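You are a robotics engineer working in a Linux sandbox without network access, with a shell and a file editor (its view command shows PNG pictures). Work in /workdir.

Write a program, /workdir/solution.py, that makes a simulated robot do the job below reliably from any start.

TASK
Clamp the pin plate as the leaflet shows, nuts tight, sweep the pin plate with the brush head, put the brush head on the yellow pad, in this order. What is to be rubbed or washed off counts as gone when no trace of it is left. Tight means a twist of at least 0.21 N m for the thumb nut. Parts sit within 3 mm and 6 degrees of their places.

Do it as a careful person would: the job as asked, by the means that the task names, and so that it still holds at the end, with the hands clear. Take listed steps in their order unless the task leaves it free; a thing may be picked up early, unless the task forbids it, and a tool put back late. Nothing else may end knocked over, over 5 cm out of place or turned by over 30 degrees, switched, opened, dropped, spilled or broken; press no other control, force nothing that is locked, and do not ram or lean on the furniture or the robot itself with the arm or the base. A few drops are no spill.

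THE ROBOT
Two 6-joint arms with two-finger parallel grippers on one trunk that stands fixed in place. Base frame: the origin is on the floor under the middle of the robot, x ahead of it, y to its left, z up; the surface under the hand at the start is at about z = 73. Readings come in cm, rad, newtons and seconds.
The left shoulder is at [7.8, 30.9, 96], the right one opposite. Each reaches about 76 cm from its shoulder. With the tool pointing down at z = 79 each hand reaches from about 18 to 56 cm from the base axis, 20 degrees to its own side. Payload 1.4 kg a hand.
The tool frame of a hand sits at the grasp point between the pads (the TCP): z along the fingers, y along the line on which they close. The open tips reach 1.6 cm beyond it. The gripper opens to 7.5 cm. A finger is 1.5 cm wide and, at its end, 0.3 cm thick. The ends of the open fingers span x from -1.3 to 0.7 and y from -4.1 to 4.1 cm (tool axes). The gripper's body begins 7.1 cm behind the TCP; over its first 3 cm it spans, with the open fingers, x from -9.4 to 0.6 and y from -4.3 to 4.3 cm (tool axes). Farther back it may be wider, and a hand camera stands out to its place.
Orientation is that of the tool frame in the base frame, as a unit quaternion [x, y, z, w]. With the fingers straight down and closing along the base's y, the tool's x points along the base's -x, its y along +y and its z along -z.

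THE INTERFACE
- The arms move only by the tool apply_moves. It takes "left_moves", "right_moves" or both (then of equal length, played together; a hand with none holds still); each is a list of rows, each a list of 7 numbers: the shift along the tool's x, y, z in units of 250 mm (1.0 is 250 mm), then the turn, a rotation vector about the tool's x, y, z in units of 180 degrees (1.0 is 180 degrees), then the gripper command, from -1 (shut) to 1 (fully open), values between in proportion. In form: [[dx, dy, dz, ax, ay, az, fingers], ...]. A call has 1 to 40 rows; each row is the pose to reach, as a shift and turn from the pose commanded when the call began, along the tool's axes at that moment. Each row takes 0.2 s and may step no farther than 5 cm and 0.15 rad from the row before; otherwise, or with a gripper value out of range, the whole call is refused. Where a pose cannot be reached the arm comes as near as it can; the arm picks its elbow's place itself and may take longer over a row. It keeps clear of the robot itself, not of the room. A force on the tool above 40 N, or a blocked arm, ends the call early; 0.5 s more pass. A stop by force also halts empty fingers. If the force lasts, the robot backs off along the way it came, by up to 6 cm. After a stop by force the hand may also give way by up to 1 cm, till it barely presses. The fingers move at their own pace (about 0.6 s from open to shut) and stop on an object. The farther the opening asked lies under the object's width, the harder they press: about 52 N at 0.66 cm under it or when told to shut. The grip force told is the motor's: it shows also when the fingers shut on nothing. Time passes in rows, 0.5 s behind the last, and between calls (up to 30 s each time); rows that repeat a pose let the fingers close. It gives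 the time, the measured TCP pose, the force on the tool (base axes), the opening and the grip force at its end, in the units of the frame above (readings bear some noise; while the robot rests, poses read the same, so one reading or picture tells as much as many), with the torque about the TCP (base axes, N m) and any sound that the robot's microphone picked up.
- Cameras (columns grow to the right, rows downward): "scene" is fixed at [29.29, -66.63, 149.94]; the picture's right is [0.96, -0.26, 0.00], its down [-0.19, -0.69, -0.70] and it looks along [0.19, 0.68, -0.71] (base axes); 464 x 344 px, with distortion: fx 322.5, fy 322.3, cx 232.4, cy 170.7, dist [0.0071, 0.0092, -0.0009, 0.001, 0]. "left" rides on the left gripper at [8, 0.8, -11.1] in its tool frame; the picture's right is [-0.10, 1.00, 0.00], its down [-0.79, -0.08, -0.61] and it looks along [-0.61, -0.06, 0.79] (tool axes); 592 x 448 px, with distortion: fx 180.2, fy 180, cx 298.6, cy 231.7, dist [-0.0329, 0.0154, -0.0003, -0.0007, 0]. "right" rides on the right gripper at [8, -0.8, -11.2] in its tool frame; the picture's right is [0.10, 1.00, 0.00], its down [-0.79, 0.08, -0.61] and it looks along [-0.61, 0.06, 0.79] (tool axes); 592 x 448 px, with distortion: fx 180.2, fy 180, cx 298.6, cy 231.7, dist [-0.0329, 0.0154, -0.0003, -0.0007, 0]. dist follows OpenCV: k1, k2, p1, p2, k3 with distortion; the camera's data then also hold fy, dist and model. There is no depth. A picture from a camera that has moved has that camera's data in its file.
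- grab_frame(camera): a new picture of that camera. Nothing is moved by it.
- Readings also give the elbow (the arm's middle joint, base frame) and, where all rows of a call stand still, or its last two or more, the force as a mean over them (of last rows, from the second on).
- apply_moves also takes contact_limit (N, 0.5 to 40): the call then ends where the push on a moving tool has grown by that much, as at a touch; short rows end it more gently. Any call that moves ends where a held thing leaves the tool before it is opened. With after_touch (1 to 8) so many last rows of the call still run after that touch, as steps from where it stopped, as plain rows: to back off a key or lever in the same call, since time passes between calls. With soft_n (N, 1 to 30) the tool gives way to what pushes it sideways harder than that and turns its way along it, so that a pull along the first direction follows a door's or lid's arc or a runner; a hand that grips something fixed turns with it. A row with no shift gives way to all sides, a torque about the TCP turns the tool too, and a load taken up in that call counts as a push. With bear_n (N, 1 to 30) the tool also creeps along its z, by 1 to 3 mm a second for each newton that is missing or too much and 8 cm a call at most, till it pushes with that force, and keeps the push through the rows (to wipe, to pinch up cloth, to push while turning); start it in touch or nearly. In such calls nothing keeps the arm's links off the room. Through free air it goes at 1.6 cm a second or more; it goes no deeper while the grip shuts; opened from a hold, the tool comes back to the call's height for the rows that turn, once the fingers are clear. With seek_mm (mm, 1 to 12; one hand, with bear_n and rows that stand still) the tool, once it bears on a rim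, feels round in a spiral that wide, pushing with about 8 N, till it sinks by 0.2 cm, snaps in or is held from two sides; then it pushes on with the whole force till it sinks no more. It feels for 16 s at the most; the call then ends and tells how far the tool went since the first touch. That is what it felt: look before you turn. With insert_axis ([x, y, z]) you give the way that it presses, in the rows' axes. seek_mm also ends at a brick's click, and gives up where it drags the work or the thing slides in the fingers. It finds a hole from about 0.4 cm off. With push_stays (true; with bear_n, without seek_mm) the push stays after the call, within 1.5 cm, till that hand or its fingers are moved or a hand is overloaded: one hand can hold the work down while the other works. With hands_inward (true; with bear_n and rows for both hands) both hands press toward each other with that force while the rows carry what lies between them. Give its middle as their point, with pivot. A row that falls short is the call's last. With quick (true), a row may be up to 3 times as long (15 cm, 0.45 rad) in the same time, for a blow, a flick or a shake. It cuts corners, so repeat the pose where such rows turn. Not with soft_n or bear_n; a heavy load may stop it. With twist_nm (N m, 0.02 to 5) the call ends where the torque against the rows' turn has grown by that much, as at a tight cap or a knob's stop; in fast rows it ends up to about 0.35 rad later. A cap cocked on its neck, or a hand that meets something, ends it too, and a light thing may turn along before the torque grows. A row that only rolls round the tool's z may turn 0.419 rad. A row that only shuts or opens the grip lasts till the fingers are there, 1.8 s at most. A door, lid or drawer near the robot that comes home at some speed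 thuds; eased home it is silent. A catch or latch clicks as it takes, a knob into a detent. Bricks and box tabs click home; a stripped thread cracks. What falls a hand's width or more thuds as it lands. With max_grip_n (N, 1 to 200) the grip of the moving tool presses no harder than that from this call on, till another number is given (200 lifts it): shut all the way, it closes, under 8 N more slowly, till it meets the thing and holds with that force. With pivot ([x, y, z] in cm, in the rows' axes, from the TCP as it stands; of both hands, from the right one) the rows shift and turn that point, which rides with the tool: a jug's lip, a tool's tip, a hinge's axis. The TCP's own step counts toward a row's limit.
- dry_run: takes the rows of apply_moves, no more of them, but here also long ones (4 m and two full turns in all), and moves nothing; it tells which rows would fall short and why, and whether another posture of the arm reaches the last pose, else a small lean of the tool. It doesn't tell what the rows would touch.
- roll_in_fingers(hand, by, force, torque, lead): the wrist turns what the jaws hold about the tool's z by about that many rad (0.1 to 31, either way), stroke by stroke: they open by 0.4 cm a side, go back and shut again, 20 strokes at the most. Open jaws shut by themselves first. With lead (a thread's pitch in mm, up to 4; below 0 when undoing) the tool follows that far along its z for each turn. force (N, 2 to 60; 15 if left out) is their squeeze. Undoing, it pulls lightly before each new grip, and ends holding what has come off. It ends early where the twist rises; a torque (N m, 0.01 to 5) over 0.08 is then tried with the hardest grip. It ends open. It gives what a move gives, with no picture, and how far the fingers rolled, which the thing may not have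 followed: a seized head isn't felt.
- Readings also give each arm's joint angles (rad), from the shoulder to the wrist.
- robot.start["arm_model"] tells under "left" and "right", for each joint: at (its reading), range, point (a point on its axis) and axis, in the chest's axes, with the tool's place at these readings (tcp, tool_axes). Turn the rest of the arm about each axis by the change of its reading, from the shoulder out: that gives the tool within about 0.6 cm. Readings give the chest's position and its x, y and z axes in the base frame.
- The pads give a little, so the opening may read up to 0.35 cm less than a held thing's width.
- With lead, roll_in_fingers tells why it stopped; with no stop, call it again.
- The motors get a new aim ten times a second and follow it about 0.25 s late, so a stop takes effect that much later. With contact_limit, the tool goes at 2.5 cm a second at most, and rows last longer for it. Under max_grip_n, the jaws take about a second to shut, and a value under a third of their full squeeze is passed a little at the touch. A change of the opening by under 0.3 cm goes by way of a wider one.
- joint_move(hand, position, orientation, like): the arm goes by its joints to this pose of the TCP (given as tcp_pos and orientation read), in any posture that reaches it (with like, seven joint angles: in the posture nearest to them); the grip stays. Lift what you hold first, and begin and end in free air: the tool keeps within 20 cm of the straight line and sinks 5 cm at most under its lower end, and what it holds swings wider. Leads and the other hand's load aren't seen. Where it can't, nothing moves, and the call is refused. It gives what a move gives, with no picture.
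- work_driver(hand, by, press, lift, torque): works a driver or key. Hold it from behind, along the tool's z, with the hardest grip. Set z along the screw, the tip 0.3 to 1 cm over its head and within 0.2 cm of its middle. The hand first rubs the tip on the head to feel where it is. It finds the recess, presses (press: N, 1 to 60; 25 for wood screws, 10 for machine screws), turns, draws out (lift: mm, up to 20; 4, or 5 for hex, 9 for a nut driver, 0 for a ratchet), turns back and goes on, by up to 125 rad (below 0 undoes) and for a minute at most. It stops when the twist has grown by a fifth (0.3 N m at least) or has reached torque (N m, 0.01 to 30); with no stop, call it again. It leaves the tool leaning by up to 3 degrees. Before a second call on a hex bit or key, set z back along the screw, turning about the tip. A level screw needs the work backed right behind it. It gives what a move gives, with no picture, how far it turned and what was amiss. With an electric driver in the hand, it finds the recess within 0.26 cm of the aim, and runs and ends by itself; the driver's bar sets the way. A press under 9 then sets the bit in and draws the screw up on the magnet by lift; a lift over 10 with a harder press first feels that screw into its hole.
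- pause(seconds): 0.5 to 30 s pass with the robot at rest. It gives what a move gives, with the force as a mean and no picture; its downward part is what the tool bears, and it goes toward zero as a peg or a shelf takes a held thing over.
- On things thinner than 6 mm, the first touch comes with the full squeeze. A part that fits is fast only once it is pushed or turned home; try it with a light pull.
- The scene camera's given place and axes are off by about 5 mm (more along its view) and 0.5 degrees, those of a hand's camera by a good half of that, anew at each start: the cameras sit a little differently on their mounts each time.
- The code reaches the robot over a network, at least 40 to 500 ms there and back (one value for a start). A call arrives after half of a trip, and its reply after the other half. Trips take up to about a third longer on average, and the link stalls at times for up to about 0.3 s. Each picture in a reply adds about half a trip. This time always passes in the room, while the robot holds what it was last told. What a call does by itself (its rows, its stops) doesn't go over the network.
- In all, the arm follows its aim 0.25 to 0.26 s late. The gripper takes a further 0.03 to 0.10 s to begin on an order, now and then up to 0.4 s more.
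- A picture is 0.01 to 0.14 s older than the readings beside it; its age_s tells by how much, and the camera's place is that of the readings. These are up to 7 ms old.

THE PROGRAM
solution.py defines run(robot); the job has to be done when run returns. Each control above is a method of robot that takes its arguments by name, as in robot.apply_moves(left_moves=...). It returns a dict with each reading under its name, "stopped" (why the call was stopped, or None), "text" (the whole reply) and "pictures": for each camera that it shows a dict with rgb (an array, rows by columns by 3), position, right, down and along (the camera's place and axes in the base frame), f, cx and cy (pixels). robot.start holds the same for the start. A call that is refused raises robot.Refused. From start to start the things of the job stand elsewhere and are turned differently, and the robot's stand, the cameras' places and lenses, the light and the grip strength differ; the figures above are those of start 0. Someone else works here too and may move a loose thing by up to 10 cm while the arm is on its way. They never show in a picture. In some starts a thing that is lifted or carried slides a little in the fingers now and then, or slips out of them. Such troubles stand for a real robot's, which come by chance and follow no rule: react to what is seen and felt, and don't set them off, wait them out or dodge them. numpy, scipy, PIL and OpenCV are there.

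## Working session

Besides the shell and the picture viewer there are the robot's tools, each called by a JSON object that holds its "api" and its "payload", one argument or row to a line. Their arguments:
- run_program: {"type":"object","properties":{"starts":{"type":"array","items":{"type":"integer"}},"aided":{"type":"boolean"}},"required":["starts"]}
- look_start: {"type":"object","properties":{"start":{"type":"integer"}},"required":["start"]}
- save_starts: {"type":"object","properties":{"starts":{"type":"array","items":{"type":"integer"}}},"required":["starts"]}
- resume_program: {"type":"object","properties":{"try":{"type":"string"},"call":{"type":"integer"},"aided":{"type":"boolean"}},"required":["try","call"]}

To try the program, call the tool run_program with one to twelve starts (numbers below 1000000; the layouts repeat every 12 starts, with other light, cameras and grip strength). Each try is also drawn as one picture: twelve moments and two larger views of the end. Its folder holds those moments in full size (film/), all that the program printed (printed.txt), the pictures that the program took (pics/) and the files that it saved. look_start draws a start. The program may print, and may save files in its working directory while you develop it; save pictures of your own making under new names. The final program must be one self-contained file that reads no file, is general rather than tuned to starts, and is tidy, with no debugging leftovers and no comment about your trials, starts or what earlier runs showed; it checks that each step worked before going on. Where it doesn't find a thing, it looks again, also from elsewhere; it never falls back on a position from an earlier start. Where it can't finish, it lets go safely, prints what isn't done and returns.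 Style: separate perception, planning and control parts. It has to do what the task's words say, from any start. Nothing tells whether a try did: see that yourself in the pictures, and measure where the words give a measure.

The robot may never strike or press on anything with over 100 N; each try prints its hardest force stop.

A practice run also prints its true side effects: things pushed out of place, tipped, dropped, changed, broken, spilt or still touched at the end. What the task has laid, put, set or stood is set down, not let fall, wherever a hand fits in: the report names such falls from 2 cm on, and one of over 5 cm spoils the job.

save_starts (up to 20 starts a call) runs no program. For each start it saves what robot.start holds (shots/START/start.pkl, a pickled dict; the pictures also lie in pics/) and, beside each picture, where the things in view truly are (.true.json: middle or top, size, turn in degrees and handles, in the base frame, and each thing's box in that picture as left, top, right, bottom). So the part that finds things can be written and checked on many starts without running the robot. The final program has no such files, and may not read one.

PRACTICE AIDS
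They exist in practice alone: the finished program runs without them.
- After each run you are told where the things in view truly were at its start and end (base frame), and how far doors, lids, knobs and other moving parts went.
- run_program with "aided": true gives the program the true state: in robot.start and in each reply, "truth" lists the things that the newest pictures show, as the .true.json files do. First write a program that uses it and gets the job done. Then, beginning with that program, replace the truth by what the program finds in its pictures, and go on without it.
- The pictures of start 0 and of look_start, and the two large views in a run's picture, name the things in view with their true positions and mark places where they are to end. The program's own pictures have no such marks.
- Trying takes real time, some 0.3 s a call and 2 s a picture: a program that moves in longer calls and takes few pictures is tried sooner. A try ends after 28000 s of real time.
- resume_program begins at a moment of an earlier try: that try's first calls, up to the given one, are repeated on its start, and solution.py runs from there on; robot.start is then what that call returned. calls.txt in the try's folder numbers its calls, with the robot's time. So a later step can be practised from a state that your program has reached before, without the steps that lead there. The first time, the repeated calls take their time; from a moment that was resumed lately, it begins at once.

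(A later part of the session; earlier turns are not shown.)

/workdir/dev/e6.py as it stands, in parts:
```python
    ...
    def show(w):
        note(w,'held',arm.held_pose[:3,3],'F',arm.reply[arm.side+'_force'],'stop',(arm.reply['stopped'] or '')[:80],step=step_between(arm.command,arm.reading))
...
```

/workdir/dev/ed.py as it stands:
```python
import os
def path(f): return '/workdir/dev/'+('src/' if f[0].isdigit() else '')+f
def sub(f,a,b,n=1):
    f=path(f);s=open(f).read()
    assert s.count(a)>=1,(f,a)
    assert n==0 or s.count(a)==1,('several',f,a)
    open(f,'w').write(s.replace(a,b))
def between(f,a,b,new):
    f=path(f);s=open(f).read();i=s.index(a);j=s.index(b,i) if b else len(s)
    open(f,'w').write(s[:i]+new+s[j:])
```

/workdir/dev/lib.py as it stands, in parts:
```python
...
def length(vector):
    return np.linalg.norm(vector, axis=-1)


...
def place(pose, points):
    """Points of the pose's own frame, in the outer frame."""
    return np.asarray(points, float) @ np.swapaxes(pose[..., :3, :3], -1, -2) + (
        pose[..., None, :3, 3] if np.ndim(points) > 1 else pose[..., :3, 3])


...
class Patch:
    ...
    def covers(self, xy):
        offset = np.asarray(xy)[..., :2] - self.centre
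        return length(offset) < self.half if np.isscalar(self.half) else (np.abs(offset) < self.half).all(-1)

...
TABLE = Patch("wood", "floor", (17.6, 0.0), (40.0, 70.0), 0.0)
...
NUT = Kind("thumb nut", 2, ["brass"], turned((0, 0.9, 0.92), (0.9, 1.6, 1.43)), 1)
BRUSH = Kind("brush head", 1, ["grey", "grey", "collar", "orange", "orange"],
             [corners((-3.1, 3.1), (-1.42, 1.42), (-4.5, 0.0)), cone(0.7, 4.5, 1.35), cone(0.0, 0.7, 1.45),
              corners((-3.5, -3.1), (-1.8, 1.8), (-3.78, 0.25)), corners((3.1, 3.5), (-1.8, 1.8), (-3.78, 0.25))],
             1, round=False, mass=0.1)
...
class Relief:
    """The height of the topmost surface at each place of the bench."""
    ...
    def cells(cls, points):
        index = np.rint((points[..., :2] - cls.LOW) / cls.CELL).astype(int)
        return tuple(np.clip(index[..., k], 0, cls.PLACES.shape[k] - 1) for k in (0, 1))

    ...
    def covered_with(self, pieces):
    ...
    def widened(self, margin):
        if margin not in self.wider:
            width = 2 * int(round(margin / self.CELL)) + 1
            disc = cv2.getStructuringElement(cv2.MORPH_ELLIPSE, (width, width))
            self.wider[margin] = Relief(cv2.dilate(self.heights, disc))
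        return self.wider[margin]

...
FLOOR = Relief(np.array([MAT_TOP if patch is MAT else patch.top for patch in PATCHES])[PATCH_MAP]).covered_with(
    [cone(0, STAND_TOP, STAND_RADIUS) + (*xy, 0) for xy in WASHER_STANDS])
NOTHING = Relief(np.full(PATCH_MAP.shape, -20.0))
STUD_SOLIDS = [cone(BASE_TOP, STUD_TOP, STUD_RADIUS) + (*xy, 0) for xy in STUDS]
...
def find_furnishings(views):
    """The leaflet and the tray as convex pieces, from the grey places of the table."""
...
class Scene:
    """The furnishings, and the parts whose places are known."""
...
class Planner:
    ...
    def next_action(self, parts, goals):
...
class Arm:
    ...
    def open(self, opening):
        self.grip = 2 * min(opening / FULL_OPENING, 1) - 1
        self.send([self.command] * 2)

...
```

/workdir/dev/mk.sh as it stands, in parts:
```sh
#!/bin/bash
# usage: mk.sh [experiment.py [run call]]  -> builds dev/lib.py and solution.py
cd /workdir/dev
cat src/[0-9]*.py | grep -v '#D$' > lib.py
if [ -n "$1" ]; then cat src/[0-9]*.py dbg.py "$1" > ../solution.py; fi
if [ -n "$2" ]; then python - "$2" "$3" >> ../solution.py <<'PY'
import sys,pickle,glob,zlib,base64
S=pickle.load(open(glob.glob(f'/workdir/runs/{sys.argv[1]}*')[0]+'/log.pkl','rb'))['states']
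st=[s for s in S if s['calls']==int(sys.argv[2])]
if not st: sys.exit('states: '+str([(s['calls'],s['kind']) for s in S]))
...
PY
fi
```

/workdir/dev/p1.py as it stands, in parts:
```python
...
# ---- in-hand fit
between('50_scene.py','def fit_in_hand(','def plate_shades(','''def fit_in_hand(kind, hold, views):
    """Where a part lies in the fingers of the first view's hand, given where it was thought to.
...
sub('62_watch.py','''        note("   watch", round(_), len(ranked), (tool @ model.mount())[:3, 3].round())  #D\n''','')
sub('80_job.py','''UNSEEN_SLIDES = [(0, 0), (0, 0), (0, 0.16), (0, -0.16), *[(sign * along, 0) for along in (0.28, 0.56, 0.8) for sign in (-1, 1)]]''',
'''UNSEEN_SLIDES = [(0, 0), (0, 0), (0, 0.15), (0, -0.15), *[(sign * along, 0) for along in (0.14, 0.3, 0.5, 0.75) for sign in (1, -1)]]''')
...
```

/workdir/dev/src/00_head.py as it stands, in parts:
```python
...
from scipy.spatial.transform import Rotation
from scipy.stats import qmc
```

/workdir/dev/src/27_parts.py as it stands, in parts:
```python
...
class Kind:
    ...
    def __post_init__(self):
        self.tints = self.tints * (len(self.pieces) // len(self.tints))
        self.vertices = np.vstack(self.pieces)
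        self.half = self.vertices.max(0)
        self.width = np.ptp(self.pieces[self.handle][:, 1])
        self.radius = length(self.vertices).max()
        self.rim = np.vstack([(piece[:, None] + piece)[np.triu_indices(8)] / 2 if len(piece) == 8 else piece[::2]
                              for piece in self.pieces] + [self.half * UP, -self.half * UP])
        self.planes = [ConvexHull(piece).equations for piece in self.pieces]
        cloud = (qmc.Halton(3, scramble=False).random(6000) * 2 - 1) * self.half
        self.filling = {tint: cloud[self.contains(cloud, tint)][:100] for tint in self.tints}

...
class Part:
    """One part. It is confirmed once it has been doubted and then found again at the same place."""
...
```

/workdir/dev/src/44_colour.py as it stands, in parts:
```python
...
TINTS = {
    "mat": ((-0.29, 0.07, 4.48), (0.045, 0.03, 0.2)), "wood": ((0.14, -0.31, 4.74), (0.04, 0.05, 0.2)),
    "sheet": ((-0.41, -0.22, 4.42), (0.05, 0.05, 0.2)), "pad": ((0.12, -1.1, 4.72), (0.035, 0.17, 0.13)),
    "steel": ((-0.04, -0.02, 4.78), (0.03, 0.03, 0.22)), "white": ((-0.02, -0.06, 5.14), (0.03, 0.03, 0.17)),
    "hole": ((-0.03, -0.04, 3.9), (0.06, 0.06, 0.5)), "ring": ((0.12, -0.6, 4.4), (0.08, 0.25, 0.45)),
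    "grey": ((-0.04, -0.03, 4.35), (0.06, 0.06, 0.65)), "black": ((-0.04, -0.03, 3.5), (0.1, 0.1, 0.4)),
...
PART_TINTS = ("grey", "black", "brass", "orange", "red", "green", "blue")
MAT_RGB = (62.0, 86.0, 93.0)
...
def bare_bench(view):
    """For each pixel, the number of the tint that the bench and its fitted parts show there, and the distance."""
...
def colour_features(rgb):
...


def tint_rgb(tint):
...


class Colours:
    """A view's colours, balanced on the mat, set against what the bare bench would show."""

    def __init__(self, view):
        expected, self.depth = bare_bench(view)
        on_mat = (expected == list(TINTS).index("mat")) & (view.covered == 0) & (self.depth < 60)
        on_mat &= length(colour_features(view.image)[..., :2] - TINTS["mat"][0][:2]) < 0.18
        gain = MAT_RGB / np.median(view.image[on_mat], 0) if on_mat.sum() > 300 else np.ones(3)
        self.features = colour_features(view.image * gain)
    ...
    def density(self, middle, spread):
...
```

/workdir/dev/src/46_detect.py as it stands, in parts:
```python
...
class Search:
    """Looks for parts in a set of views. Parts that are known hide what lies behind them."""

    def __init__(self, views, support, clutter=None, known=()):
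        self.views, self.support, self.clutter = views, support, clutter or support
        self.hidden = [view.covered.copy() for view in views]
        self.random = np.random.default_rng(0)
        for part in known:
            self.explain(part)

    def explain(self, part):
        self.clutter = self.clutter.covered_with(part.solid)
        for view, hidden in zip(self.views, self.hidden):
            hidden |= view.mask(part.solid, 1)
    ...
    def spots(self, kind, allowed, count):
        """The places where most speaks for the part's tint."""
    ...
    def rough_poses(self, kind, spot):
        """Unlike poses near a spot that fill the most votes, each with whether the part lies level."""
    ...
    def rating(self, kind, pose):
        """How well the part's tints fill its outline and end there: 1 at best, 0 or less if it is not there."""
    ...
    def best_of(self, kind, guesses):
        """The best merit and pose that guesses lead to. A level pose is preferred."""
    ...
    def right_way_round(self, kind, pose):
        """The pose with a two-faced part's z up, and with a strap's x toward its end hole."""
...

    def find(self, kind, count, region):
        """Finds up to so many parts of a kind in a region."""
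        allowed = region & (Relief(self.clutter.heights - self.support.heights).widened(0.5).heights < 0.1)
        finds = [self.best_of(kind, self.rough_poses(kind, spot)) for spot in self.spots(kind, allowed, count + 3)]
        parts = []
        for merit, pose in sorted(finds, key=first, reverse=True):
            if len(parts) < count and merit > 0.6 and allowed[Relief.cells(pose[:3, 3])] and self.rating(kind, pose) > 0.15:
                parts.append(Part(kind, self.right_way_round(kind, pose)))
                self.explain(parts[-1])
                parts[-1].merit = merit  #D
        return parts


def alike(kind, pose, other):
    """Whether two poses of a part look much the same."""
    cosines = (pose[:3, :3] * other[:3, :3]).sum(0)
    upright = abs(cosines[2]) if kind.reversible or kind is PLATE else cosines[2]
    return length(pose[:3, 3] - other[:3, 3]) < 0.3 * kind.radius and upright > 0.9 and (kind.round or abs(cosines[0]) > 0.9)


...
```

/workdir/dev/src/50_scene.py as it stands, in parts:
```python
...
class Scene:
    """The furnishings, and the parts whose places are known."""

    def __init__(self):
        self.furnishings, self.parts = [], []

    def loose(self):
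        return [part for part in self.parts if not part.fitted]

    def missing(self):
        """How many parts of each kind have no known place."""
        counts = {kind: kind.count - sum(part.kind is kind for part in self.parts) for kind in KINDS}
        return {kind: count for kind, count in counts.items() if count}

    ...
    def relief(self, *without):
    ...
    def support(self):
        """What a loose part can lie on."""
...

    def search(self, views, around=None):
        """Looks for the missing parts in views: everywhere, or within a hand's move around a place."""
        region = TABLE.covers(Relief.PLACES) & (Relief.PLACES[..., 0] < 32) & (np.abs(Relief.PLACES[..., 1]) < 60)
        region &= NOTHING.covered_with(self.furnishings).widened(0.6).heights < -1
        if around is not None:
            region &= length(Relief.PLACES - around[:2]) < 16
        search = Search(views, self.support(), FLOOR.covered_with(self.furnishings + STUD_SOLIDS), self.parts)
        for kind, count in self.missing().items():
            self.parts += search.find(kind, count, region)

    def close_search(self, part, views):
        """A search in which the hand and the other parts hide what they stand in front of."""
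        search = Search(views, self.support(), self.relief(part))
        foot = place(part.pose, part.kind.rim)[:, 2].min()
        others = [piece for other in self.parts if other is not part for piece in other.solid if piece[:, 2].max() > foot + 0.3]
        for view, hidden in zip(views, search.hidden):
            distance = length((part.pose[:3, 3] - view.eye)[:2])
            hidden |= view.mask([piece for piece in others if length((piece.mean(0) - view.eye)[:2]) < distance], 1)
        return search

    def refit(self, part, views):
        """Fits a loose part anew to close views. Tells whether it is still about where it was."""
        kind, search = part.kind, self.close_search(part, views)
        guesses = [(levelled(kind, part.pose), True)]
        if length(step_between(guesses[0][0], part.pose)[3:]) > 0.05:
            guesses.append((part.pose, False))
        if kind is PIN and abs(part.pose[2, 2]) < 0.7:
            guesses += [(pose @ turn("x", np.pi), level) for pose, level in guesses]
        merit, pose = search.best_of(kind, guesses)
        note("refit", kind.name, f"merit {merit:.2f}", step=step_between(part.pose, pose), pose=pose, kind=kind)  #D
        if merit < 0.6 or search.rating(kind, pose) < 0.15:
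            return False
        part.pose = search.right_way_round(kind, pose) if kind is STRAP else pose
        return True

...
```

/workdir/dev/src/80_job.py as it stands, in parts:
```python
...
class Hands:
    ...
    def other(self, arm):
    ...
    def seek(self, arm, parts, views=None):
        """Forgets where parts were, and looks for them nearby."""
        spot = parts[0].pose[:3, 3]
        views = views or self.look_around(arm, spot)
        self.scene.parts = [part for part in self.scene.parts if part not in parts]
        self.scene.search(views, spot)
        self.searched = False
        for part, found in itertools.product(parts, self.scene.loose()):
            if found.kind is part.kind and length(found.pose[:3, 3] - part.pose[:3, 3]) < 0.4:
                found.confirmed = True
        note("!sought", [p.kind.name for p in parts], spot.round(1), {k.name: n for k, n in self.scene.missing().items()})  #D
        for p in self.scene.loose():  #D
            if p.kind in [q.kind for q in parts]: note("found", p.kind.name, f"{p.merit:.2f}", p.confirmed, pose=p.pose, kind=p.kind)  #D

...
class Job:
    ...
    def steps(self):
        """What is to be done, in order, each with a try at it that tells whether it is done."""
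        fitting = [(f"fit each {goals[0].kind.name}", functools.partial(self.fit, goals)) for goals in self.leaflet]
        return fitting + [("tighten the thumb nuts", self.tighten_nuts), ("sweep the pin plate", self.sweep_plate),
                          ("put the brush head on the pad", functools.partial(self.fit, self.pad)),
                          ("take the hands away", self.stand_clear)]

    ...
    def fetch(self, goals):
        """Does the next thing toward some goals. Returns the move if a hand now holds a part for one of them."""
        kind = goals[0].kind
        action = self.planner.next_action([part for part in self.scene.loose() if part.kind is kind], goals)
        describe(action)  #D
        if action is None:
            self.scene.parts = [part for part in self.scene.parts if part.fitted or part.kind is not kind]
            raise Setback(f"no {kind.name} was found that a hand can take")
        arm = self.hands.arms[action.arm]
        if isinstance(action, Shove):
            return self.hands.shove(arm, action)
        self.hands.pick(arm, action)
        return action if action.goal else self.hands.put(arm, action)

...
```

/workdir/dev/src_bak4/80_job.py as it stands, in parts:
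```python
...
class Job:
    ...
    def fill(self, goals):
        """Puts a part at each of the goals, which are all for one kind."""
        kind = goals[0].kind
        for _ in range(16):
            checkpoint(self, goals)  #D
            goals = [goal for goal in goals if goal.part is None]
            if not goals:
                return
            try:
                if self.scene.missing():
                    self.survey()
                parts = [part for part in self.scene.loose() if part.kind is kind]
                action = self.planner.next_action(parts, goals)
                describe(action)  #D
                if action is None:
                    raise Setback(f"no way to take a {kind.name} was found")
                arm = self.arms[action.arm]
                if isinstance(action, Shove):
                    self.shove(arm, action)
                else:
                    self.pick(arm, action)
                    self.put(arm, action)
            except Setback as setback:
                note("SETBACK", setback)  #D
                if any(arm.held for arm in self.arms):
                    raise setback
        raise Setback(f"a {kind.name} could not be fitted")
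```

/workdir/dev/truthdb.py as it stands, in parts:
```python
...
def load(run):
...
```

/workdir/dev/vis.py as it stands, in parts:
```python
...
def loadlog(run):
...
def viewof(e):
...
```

```bash
cd /workdir/dev; cat > p3.py <<'E'
from ed import *
sub('00_head.py',"from scipy.stats import qmc\n","")
sub('27_parts.py',"cloud = (qmc.Halton(3, scramble=False).random(6000) * 2 - 1) * self.half","cloud = (np.outer(np.arange(6000), 1.220744085 ** -np.arange(1, 4)) % 1 * 2 - 1) * self.half")
between('44_colour.py','class Colours:',None,'''def density(features, middle, spread):
    misses = features - np.float32(middle)
    base = 1 + (misses * misses) @ np.float32(0.2 / np.square(spread))
    return np.float32(0.07 / np.prod(spread)) / (base * base) ** 2


class Colours:
    """A view's colours, balanced on the mat, set against what the bare bench would show."""

    def __init__(self, view):
        expected, self.depth = bare_bench(view)
        on_mat = (expected == list(TINTS).index("mat")) & (view.covered == 0) & (self.depth < 60)
        on_mat &= length(colour_features(view.image)[..., :2] - TINTS["mat"][0][:2]) < 0.18
        self.image = view.image
        self.gain = np.float32(MAT_RGB / np.median(view.image[on_mat], 0) if on_mat.sum() > 300 else 1)
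        features, bare = colour_features(self.image * self.gain), np.array([tint_rgb(tint) for tint in TINTS])[expected]
        self.bare = cv2.GaussianBlur(np.rint(bare).astype(np.uint8), (0, 0), 1.2)
        border = np.minimum(np.abs(self.bare - np.rint(bare)).max(2) / 3, 1)
        self.rest = 0.15 * sum(density(features, *TINTS[tint]) for tint in PART_TINTS) / len(PART_TINTS) + 0.01
        self.rest += border * density(features, colour_features(self.bare), (0.1, 0.16, 0.22))
        for number in np.unique(expected):
            self.rest += cv2.blur((expected == number).astype(np.float32), (3, 3)) * density(features, *list(TINTS.values())[number])
        self.recent = {}

    def likeness(self, tint):
        """How like a tint each pixel is. A part's rim blurs into the bench, and black steel mirrors it."""
        features, bare, (middle, spread) = colour_features(self.image * self.gain), np.float32(self.bare), TINTS[tint]
        total = density(features, middle, spread)
        for share, weight in ((0.78, 0.3), (0.55, 0.1)):
            blurred = colour_features(share * tint_rgb(tint) + (1 - share) * bare)
            total += weight * density(features, blurred, np.maximum(np.multiply(spread, (0.8, 0.9, 0.55)), (0, 0.18, 0)))
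        if tint == "black":
            total += 0.15 * density(features, *TINTS["sheen"]) + 0.4 * density(features, colour_features(0.18 * bare), (0.08, 0.2, 0.25))
        return total

    def evidence(self, tint):
        """From -1 where a pixel surely is not of a part with this tint, to 1 where it surely is."""
        if tint not in self.recent:
            likeness = self.likeness(tint)
            self.recent = dict([*self.recent.items()][-2:] + [(tint, (likeness - self.rest) / (likeness + self.rest))])
        return self.recent[tint]


''')
sub('46_detect.py','''    """Looks for parts in a set of views. Parts that are known hide what lies behind them."""

    def __init__(self, views, support, clutter=None, known=()):
        self.views, self.support, self.clutter = views, support, clutter or support
''','''    """Looks for parts in a set of views. Parts that are known hide what lies behind them."""

    def __init__(self, views, support, clutter=None, known=(), leniency=0.0):
        self.views, self.support, self.clutter, self.leniency = views, support, clutter or support, leniency
''')
between('46_detect.py','    def find(self','def alike(','''    def accepts(self, kind, merit, pose):
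        return merit > 0.6 - self.leniency and self.rating(kind, pose) > 0.15 - self.leniency

    def find(self, kind, count, region, handicap):
        """Finds up to so many parts of a kind in a region. A pose's handicap counts against it among its rivals."""
        allowed = region & (Relief(self.clutter.heights - self.support.heights).widened(0.5).heights < 0.1)
        finds, sure = [], []
        for tried, spot in enumerate(self.spots(kind, allowed, count + 10)):
            if tried > count + 1 and len(sure) >= count:
                break
            merit, pose = self.best_of(kind, self.rough_poses(kind, spot))
            if self.accepts(kind, merit, pose) and allowed[Relief.cells(pose[:3, 3])]:
                finds.append((merit - handicap(kind, pose), merit, pose))
                if finds[-1][0] > 1 and all(length(pose[:3, 3] - other[:3, 3]) > kind.width for other in sure):
                    sure.append(pose)
        parts = []
        for rank, merit, pose in sorted(finds, key=first, reverse=True):
            if len(parts) < count and np.isfinite(rank) and self.accepts(kind, merit, pose):
                parts.append(Part(kind, self.right_way_round(kind, pose)))
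                self.explain(parts[-1])
                parts[-1].merit = merit  #D
        return parts


''')
sub('50_scene.py','''    """The furnishings, and the parts whose places are known."""

    def __init__(self):
        self.furnishings, self.parts = [], []
''','''    """The furnishings, the parts whose places are known, and those that were forgotten as doubtful.

    leniency grows with each search of the whole bench that leaves a part missing.
    """

    def __init__(self):
        self.furnishings, self.parts, self.forgotten, self.leniency = [], [], [], 0.0

    def forget(self, parts):
        self.parts = [part for part in self.parts if part not in parts]
        self.forgotten += parts
''')
between('50_scene.py','    def search(self','    def close_search','''    def search(self, views, around=None):
        """Looks for the missing parts in views: everywhere, or within a hand's move around a place."""
        def handicap(kind, pose):
            doubts = sum(part.kind is kind and length((part.pose - pose)[:3, 3]) < 1 for part in self.forgotten)
            return 0.2 * doubts if around is None or doubts < 3 else np.inf

        region = TABLE.covers(Relief.PLACES) & (Relief.PLACES[..., 0] < 32) & (np.abs(Relief.PLACES[..., 1]) < 60)
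        region &= NOTHING.covered_with(self.furnishings).widened(0.6).heights < -1
        if around is not None:
            region &= length(Relief.PLACES - around[:2]) < 16
        search = Search(views, self.support(), FLOOR.covered_with(self.furnishings + STUD_SOLIDS), self.parts, self.leniency)
        for kind, count in self.missing().items():
            self.parts += search.find(kind, count, region, handicap)
        if around is None and self.missing():
            self.leniency = min(self.leniency + 0.08, 0.24)

''')
sub('50_scene.py',"Search(views, self.support(), self.relief(part))","Search(views, self.support(), self.relief(part), leniency=self.leniency)")
sub('50_scene.py',"if merit < 0.6 or search.rating(kind, pose) < 0.15:","if not search.accepts(kind, merit, pose):")
sub('80_job.py',"        self.scene.parts = [part for part in self.scene.parts if part not in parts]\n","        self.scene.forget(parts)\n")
sub('80_job.py',"""        action = self.planner.next_action([part for part in self.scene.loose() if part.kind is kind], goals)
""","""        parts = [part for part in self.scene.loose() if part.kind is kind]
        action = self.planner.next_action(parts, goals)
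""")
sub('80_job.py',"            self.scene.parts = [part for part in self.scene.parts if part.fitted or part.kind is not kind]\n","            self.scene.forget(parts)\n")
sub('80_job.py','''fitting = [(f"fit each {goals[0].kind.name}", functools.partial(self.fit, goals)) for goals in self.leaflet]''','''fitting = [(f"fit the {goals[0].kind.name}" + "s" * (len(goals) > 1), functools.partial(self.fit, goals))
                   for goals in self.leaflet]''')
E
python p3.py; ./mk.sh e0.py; export OMP_NUM_THREADS=1; python tmem.py | head -6 &  timeout 550 python tdet2.py 026_start42 026_start36 026_start38 026_start39 026_start40 026_start44; wait
```

```text
import 130 MB peak 108 now 1.0s
log 130 MB peak 123 now 1.0s
views 183 MB peak 184 now 1.1s
furn 313 MB peak 295 now 4.2s
search 356 MB peak 346 now 27.3s
del 356 MB peak 322 now 27.3s
026_start42 18 26s {}
026_start36 18 26s {}
     brush head [-2.2 40.6  5.3] tilt 0 NO TRUTH
026_start38 18 25s {}
     brush head [20.2  7.6  1.8] tilt 91 NO TRUTH
026_start39 18 23s {}
     brush head [13.3  8.2  5.3] tilt 0 NO TRUTH
     strap clamp [  2.7 -38.8   1.4] tilt 6 err 0.07 true tilt 0
026_start40 18 23s {}
026_start44 18 22s {}
     brush head [ 5.9 20.4  5.3] tilt 0 NO TRUTH
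     thumb nut [  7.8 -40.5   1.6] tilt 0 NO TRUTHTraceback (most recent call last):
  File "/workdir/dev/tmem.py", line 11, in <module>
    sc,ms,steps=loadstate('026_start42',67);rss('state')
                                            ~~~^^^^^^^^^
  File "/workdir/dev/tmem.py", line 2, in rss
                ~~~~~^^^^^^^^^^^^^^^^^^^^^^^^^^^^^^^^^^^^^^^^^^^^^^^^^^^^^^^^^^^^^^^^^^^^^^^^^^^^^^^^^^^^^^^^^^^^^^^^^^^^^^^^^^^^^^^^^^^^^^^^^^^^^^^^^^^^^^^^^^^^^^^^^^^^^^^^
BrokenPipeError: [Errno 32] Broken pipe
Exception ignored on flushing sys.stdout:
BrokenPipeError: [Errno 32] Broken pipe
```

```bash
cd /workdir/dev; cat > tdet3.py <<'E'
from truthdb import *
PO=pickle.load(open('po.pkl','rb'))
for L in map(int,sys.argv[1:]):
    V=load(f'011_start{24+L}');t=time.time();sc=Scene();sc.furnishings=find_furnishings(V);sc.search(V);parts=sc.parts;print('L',L,len(parts),f'{time.time()-t:.1f}s')
    for p in parts:
        c=[(length(T[:3,3]-p.pose[:3,3]),T,tl) for n,T,tl in PO[L] if n==p.kind.name];tilt=np.degrees(np.arccos(p.pose[2,2].clip(-1,1)))
        d,T,tl=min(c,key=lambda e:e[0]) if c else (99,None,0)
        dt=abs(tilt-tl);dt=min(dt,abs(180-tilt-tl)) if p.kind.reversible else dt
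        if (d>.2 and p.kind not in(NUT,BRUSH)) or (d<5 and d>.2) or (dt>4 and (d<5 or p.kind is not BRUSH)): print('   ',p.kind.name,p.pose[:3,3].round(1),f'tilt {tilt:.0f}',f'err {d:.2f} true tilt {tl}' if d<5 else 'no truth')
    for n,T,tl in PO[L]:
        if not any(p.kind.name==n and length(T[:3,3]-p.pose[:3,3])<1 for p in parts): print('    MISSED',n,T[:3,3],tl)
E
export OMP_NUM_THREADS=1; python tdet3.py 0 1 2 3 4 5 > a.txt 2>&1 & python tdet3.py 6 7 8 9 10 11 > b.txt 2>&1; wait; cat a.txt b.txt
```

```text
Traceback (most recent call last):
  File "/workdir/dev/tdet3.py", line 3, in <module>
    for L in map(int,sys.argv[1:]):
                     ^^^
NameError: name 'sys' is not defined. Did you forget to import 'sys'?
Traceback (most recent call last):
  File "/workdir/dev/tdet3.py", line 3, in <module>
    for L in map(int,sys.argv[1:]):
                     ^^^
NameError: name 'sys' is not defined. Did you forget to import 'sys'?
```

```bash
cd /workdir/dev; sed -i '1a import sys' tdet3.py; export OMP_NUM_THREADS=1; python tdet3.py 0 1 2 3 4 5 > a.txt 2>&1 & python tdet3.py 6 7 8 9 10 11 > b.txt 2>&1; wait; cat a.txt b.txt
```

```text
Traceback (most recent call last):
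  File "/workdir/dev/tdet3.py", line 5, in <module>
    V=load(f'011_start{24+L}');t=time.time();sc=Scene();sc.furnishings=find_furnishings(V);sc.search(V);parts=sc.parts;print('L',L,len(parts),f'{time.time()-t:.1f}s')
  File "/workdir/dev/truthdb.py", line 39, in load
    V,d=loadlog(run)
        ~~~~~~~^^^^^
  File "/workdir/dev/vis.py", line 7, in loadlog
    for e in L: e['BT']=D['states'][0]['BT'] if D['states'] else shift(47.3,2,73)
                                                ~^^^^^^^^^^
KeyError: 'states'
Traceback (most recent call last):
  File "/workdir/dev/tdet3.py", line 5, in <module>
    V=load(f'011_start{24+L}');t=time.time();sc=Scene();sc.furnishings=find_furnishings(V);sc.search(V);parts=sc.parts;print('L',L,len(parts),f'{time.time()-t:.1f}s')
  File "/workdir/dev/truthdb.py", line 39, in load
    V,d=loadlog(run)
        ~~~~~~~^^^^^
  File "/workdir/dev/vis.py", line 7, in loadlog
    for e in L: e['BT']=D['states'][0]['BT'] if D['states'] else shift(47.3,2,73)
                                                ~^^^^^^^^^^
KeyError: 'states'
```

```bash
cd /workdir/dev; cat truthdb.py; python - <<'E'
import pickle,glob
D=pickle.load(open(glob.glob('/workdir/runs/011_start24*')[0]+'/log.pkl','rb'));print(D.keys(),D['log'][0].keys(),len(D['log']))
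E
```

```text
from vis import *
import json
SH={3:-5,6:-5,7:-5,8:-10}
def BT(s): return shift(47.3,2+SH.get(s%12,0),73)
KN={k.name:k for k in KINDS}
def truth_pose(t,s):
    c=place(inverse(BT(s)),t['centre'])
    return c
if __name__=='__main__':
    DB={}
    for L in range(12):
        items=[]
        def add(t):
            if t['name'] not in KN: return
            c=truth_pose(t,L)
            if not any(n==t['name'] and length(c-cc)<.5 for n,cc,*_ in items): items.append((t['name'],c,t['yaw'],t['tilt'],t['size'],t.get('foot_top_z')))
        for f in glob.glob(f'../shots/{L}/pics/*.true.json')+glob.glob(f'../shots/{L+12}/pics/*.true.json'):
            for t in json.load(open(f))['things']: add(t)
        V,d=loadlog(f'011_start{24+L}')
        for v in V:
            for t in v.truth or []: add(t)
        DB[L]=items;print(L,len(items),[(n,c[:2].round(1).tolist(),y,tl,sz) for n,c,y,tl,sz,_ in items if tl>1], min(v.share for v in V).round(2))
    pickle.dump(DB,open('db.pkl','wb'))
def guess_pose(n,c,yaw,tilt,V):
    """pose of a truth item; for lying ones search the heading by colour uniformity"""
    k=KN[n]
    if tilt<60: return shift(*c)@turn('z',D(yaw))
    if tilt>120: return shift(*c)@turn('x',np.pi)
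    best=(-1e9,None)
    for a in np.radians(np.arange(0,360,3)):
        T=shift(*c)@turn('z',a)@turn('y',np.pi/2);s=0
        for v in V:
            if not v.shows(place(T,k.vertices),v.covered).all(): continue
            p,nn=silhouette(v,[place(T,q) for q in k.pieces],1);px=v.project(p)
            a1=np.log(v.sample(v.image,px+nn)+10);a2=np.log(v.sample(v.image,px-nn)+10);s+=length(a1-a2).sum()
        best=max(best,(s,T),key=lambda e:e[0])
    return best[1]
def load(run):
    V,d=loadlog(run)
    for v in V: v.covered=v.mask([place(v.tool,p) for p in hand_pieces(v.opening)[:6]],2)
    return V
dict_keys(['log', 'B']) dict_keys(['pose', 'tool', 'side', 'opening', 'pic', 'share', 'reading', 'time', 'truth', 'mount', 'tag']) 14
```

```bash
cd /workdir/dev; python - <<'E'
from ed import *
sub('vis.py',"if D['states'] else","if D.get('states') else")
sub('tdet3.py',"V=load(f'011_start{24+L}')","V=[viewof(e) for e in loadlog(f'011_start{24+L}')]")
E
export OMP_NUM_THREADS=1; python tdet3.py 0 1 2 3 4 5 > a.txt 2>&1 & python tdet3.py 6 7 8 9 10 11 > b.txt 2>&1; wait; cat a.txt b.txt
```

```text
Traceback (most recent call last):
  File "/workdir/dev/tdet3.py", line 5, in <module>
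    V=[viewof(e) for e in loadlog(f'011_start{24+L}')];t=time.time();sc=Scene();sc.furnishings=find_furnishings(V);sc.search(V);parts=sc.parts;print('L',L,len(parts),f'{time.time()-t:.1f}s')
       ~~~~~~^^^
  File "/workdir/dev/vis.py", line 10, in viewof
    p=dict(e['pic']);p['rgb']=cv2.imdecode(p['rgb'],1);v=View(p,e['pose']);v.raw=p['rgb'];v.tool=e['tool'];v.placed=True
                              ~~~~~~~~~~~~^^^^^^^^^^^^
cv2.error: OpenCV(4.12.0) /io/opencv/modules/imgcodecs/src/loadsave.cpp:1268: error: (-215:Assertion failed) buf.checkVector(1, CV_8U) > 0 in function 'imdecode_'

Traceback (most recent call last):
  File "/workdir/dev/tdet3.py", line 5, in <module>
    V=[viewof(e) for e in loadlog(f'011_start{24+L}')];t=time.time();sc=Scene();sc.furnishings=find_furnishings(V);sc.search(V);parts=sc.parts;print('L',L,len(parts),f'{time.time()-t:.1f}s')
       ~~~~~~^^^
  File "/workdir/dev/vis.py", line 10, in viewof
    p=dict(e['pic']);p['rgb']=cv2.imdecode(p['rgb'],1);v=View(p,e['pose']);v.raw=p['rgb'];v.tool=e['tool'];v.placed=True
                              ~~~~~~~~~~~~^^^^^^^^^^^^
cv2.error: OpenCV(4.12.0) /io/opencv/modules/imgcodecs/src/loadsave.cpp:1268: error: (-215:Assertion failed) buf.checkVector(1, CV_8U) > 0 in function 'imdecode_'
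```

```bash
cd /workdir/dev; python - <<'E'
from ed import *
sub('vis.py',"p['rgb']=cv2.imdecode(p['rgb'],1);","p['rgb']=p['rgb'] if p['rgb'].ndim==3 else cv2.imdecode(p['rgb'],1);")
E
export OMP_NUM_THREADS=1; python tdet3.py 0 1 2 3 4 5 > a.txt 2>&1 & python tdet3.py 6 7 8 9 10 11 > b.txt 2>&1; wait; cat a.txt b.txt | cut -c1-200
```

```text
Traceback (most recent call last):
  File "/workdir/dev/tdet3.py", line 5, in <module>
    V=[viewof(e) for e in loadlog(f'011_start{24+L}')];t=time.time();sc=Scene();sc.furnishings=find_furnishings(V);sc.search(V);parts=sc.parts;print('L',L,len(parts),f'{time.time()-t:.1f}s')
                                                         ^^^^
NameError: name 'time' is not defined. Did you forget to import 'time'?
Traceback (most recent call last):
  File "/workdir/dev/tdet3.py", line 5, in <module>
    V=[viewof(e) for e in loadlog(f'011_start{24+L}')];t=time.time();sc=Scene();sc.furnishings=find_furnishings(V);sc.search(V);parts=sc.parts;print('L',L,len(parts),f'{time.time()-t:.1f}s')
                                                         ^^^^
NameError: name 'time' is not defined. Did you forget to import 'time'?
```

```bash
cd /workdir/dev; sed -i 's/^import sys$/import sys,time/' tdet3.py; export OMP_NUM_THREADS=1; python tdet3.py 0 1 2 3 4 5 > a.txt 2>&1 & python tdet3.py 6 7 8 9 10 11 > b.txt 2>&1; wait; cat a.txt b.txt | cut -c1-200
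```

```text
L 0 18 21.1s
L 1 18 26.1s
L 2 18 23.8s
L 3 18 20.1s
L 4 18 21.5s
L 5 18 24.9s
L 6 18 21.2s
L 7 18 25.0s
    strap clamp [ 14.1 -13.2   0.9] tilt 30 err 0.32 true tilt 36
    rest button [ 2.3 35.   2.1] tilt 0 err 0.07 true tilt 8
L 8 18 22.0s
L 9 18 21.9s
L 10 18 22.1s
L 11 18 21.7s
```

```bash
cd /workdir/dev; ./mk.sh e0.py; (nohup bash -c 'for i in $(seq 1 200); do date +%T; free -m | sed -n 2p; ps -eo rss,pcpu,cmd --sort=-rss | head -12 | cut -c1-90; sleep 30; done' > /tmp/ps.log 2>&1 &)
```

```text
(no output)
```

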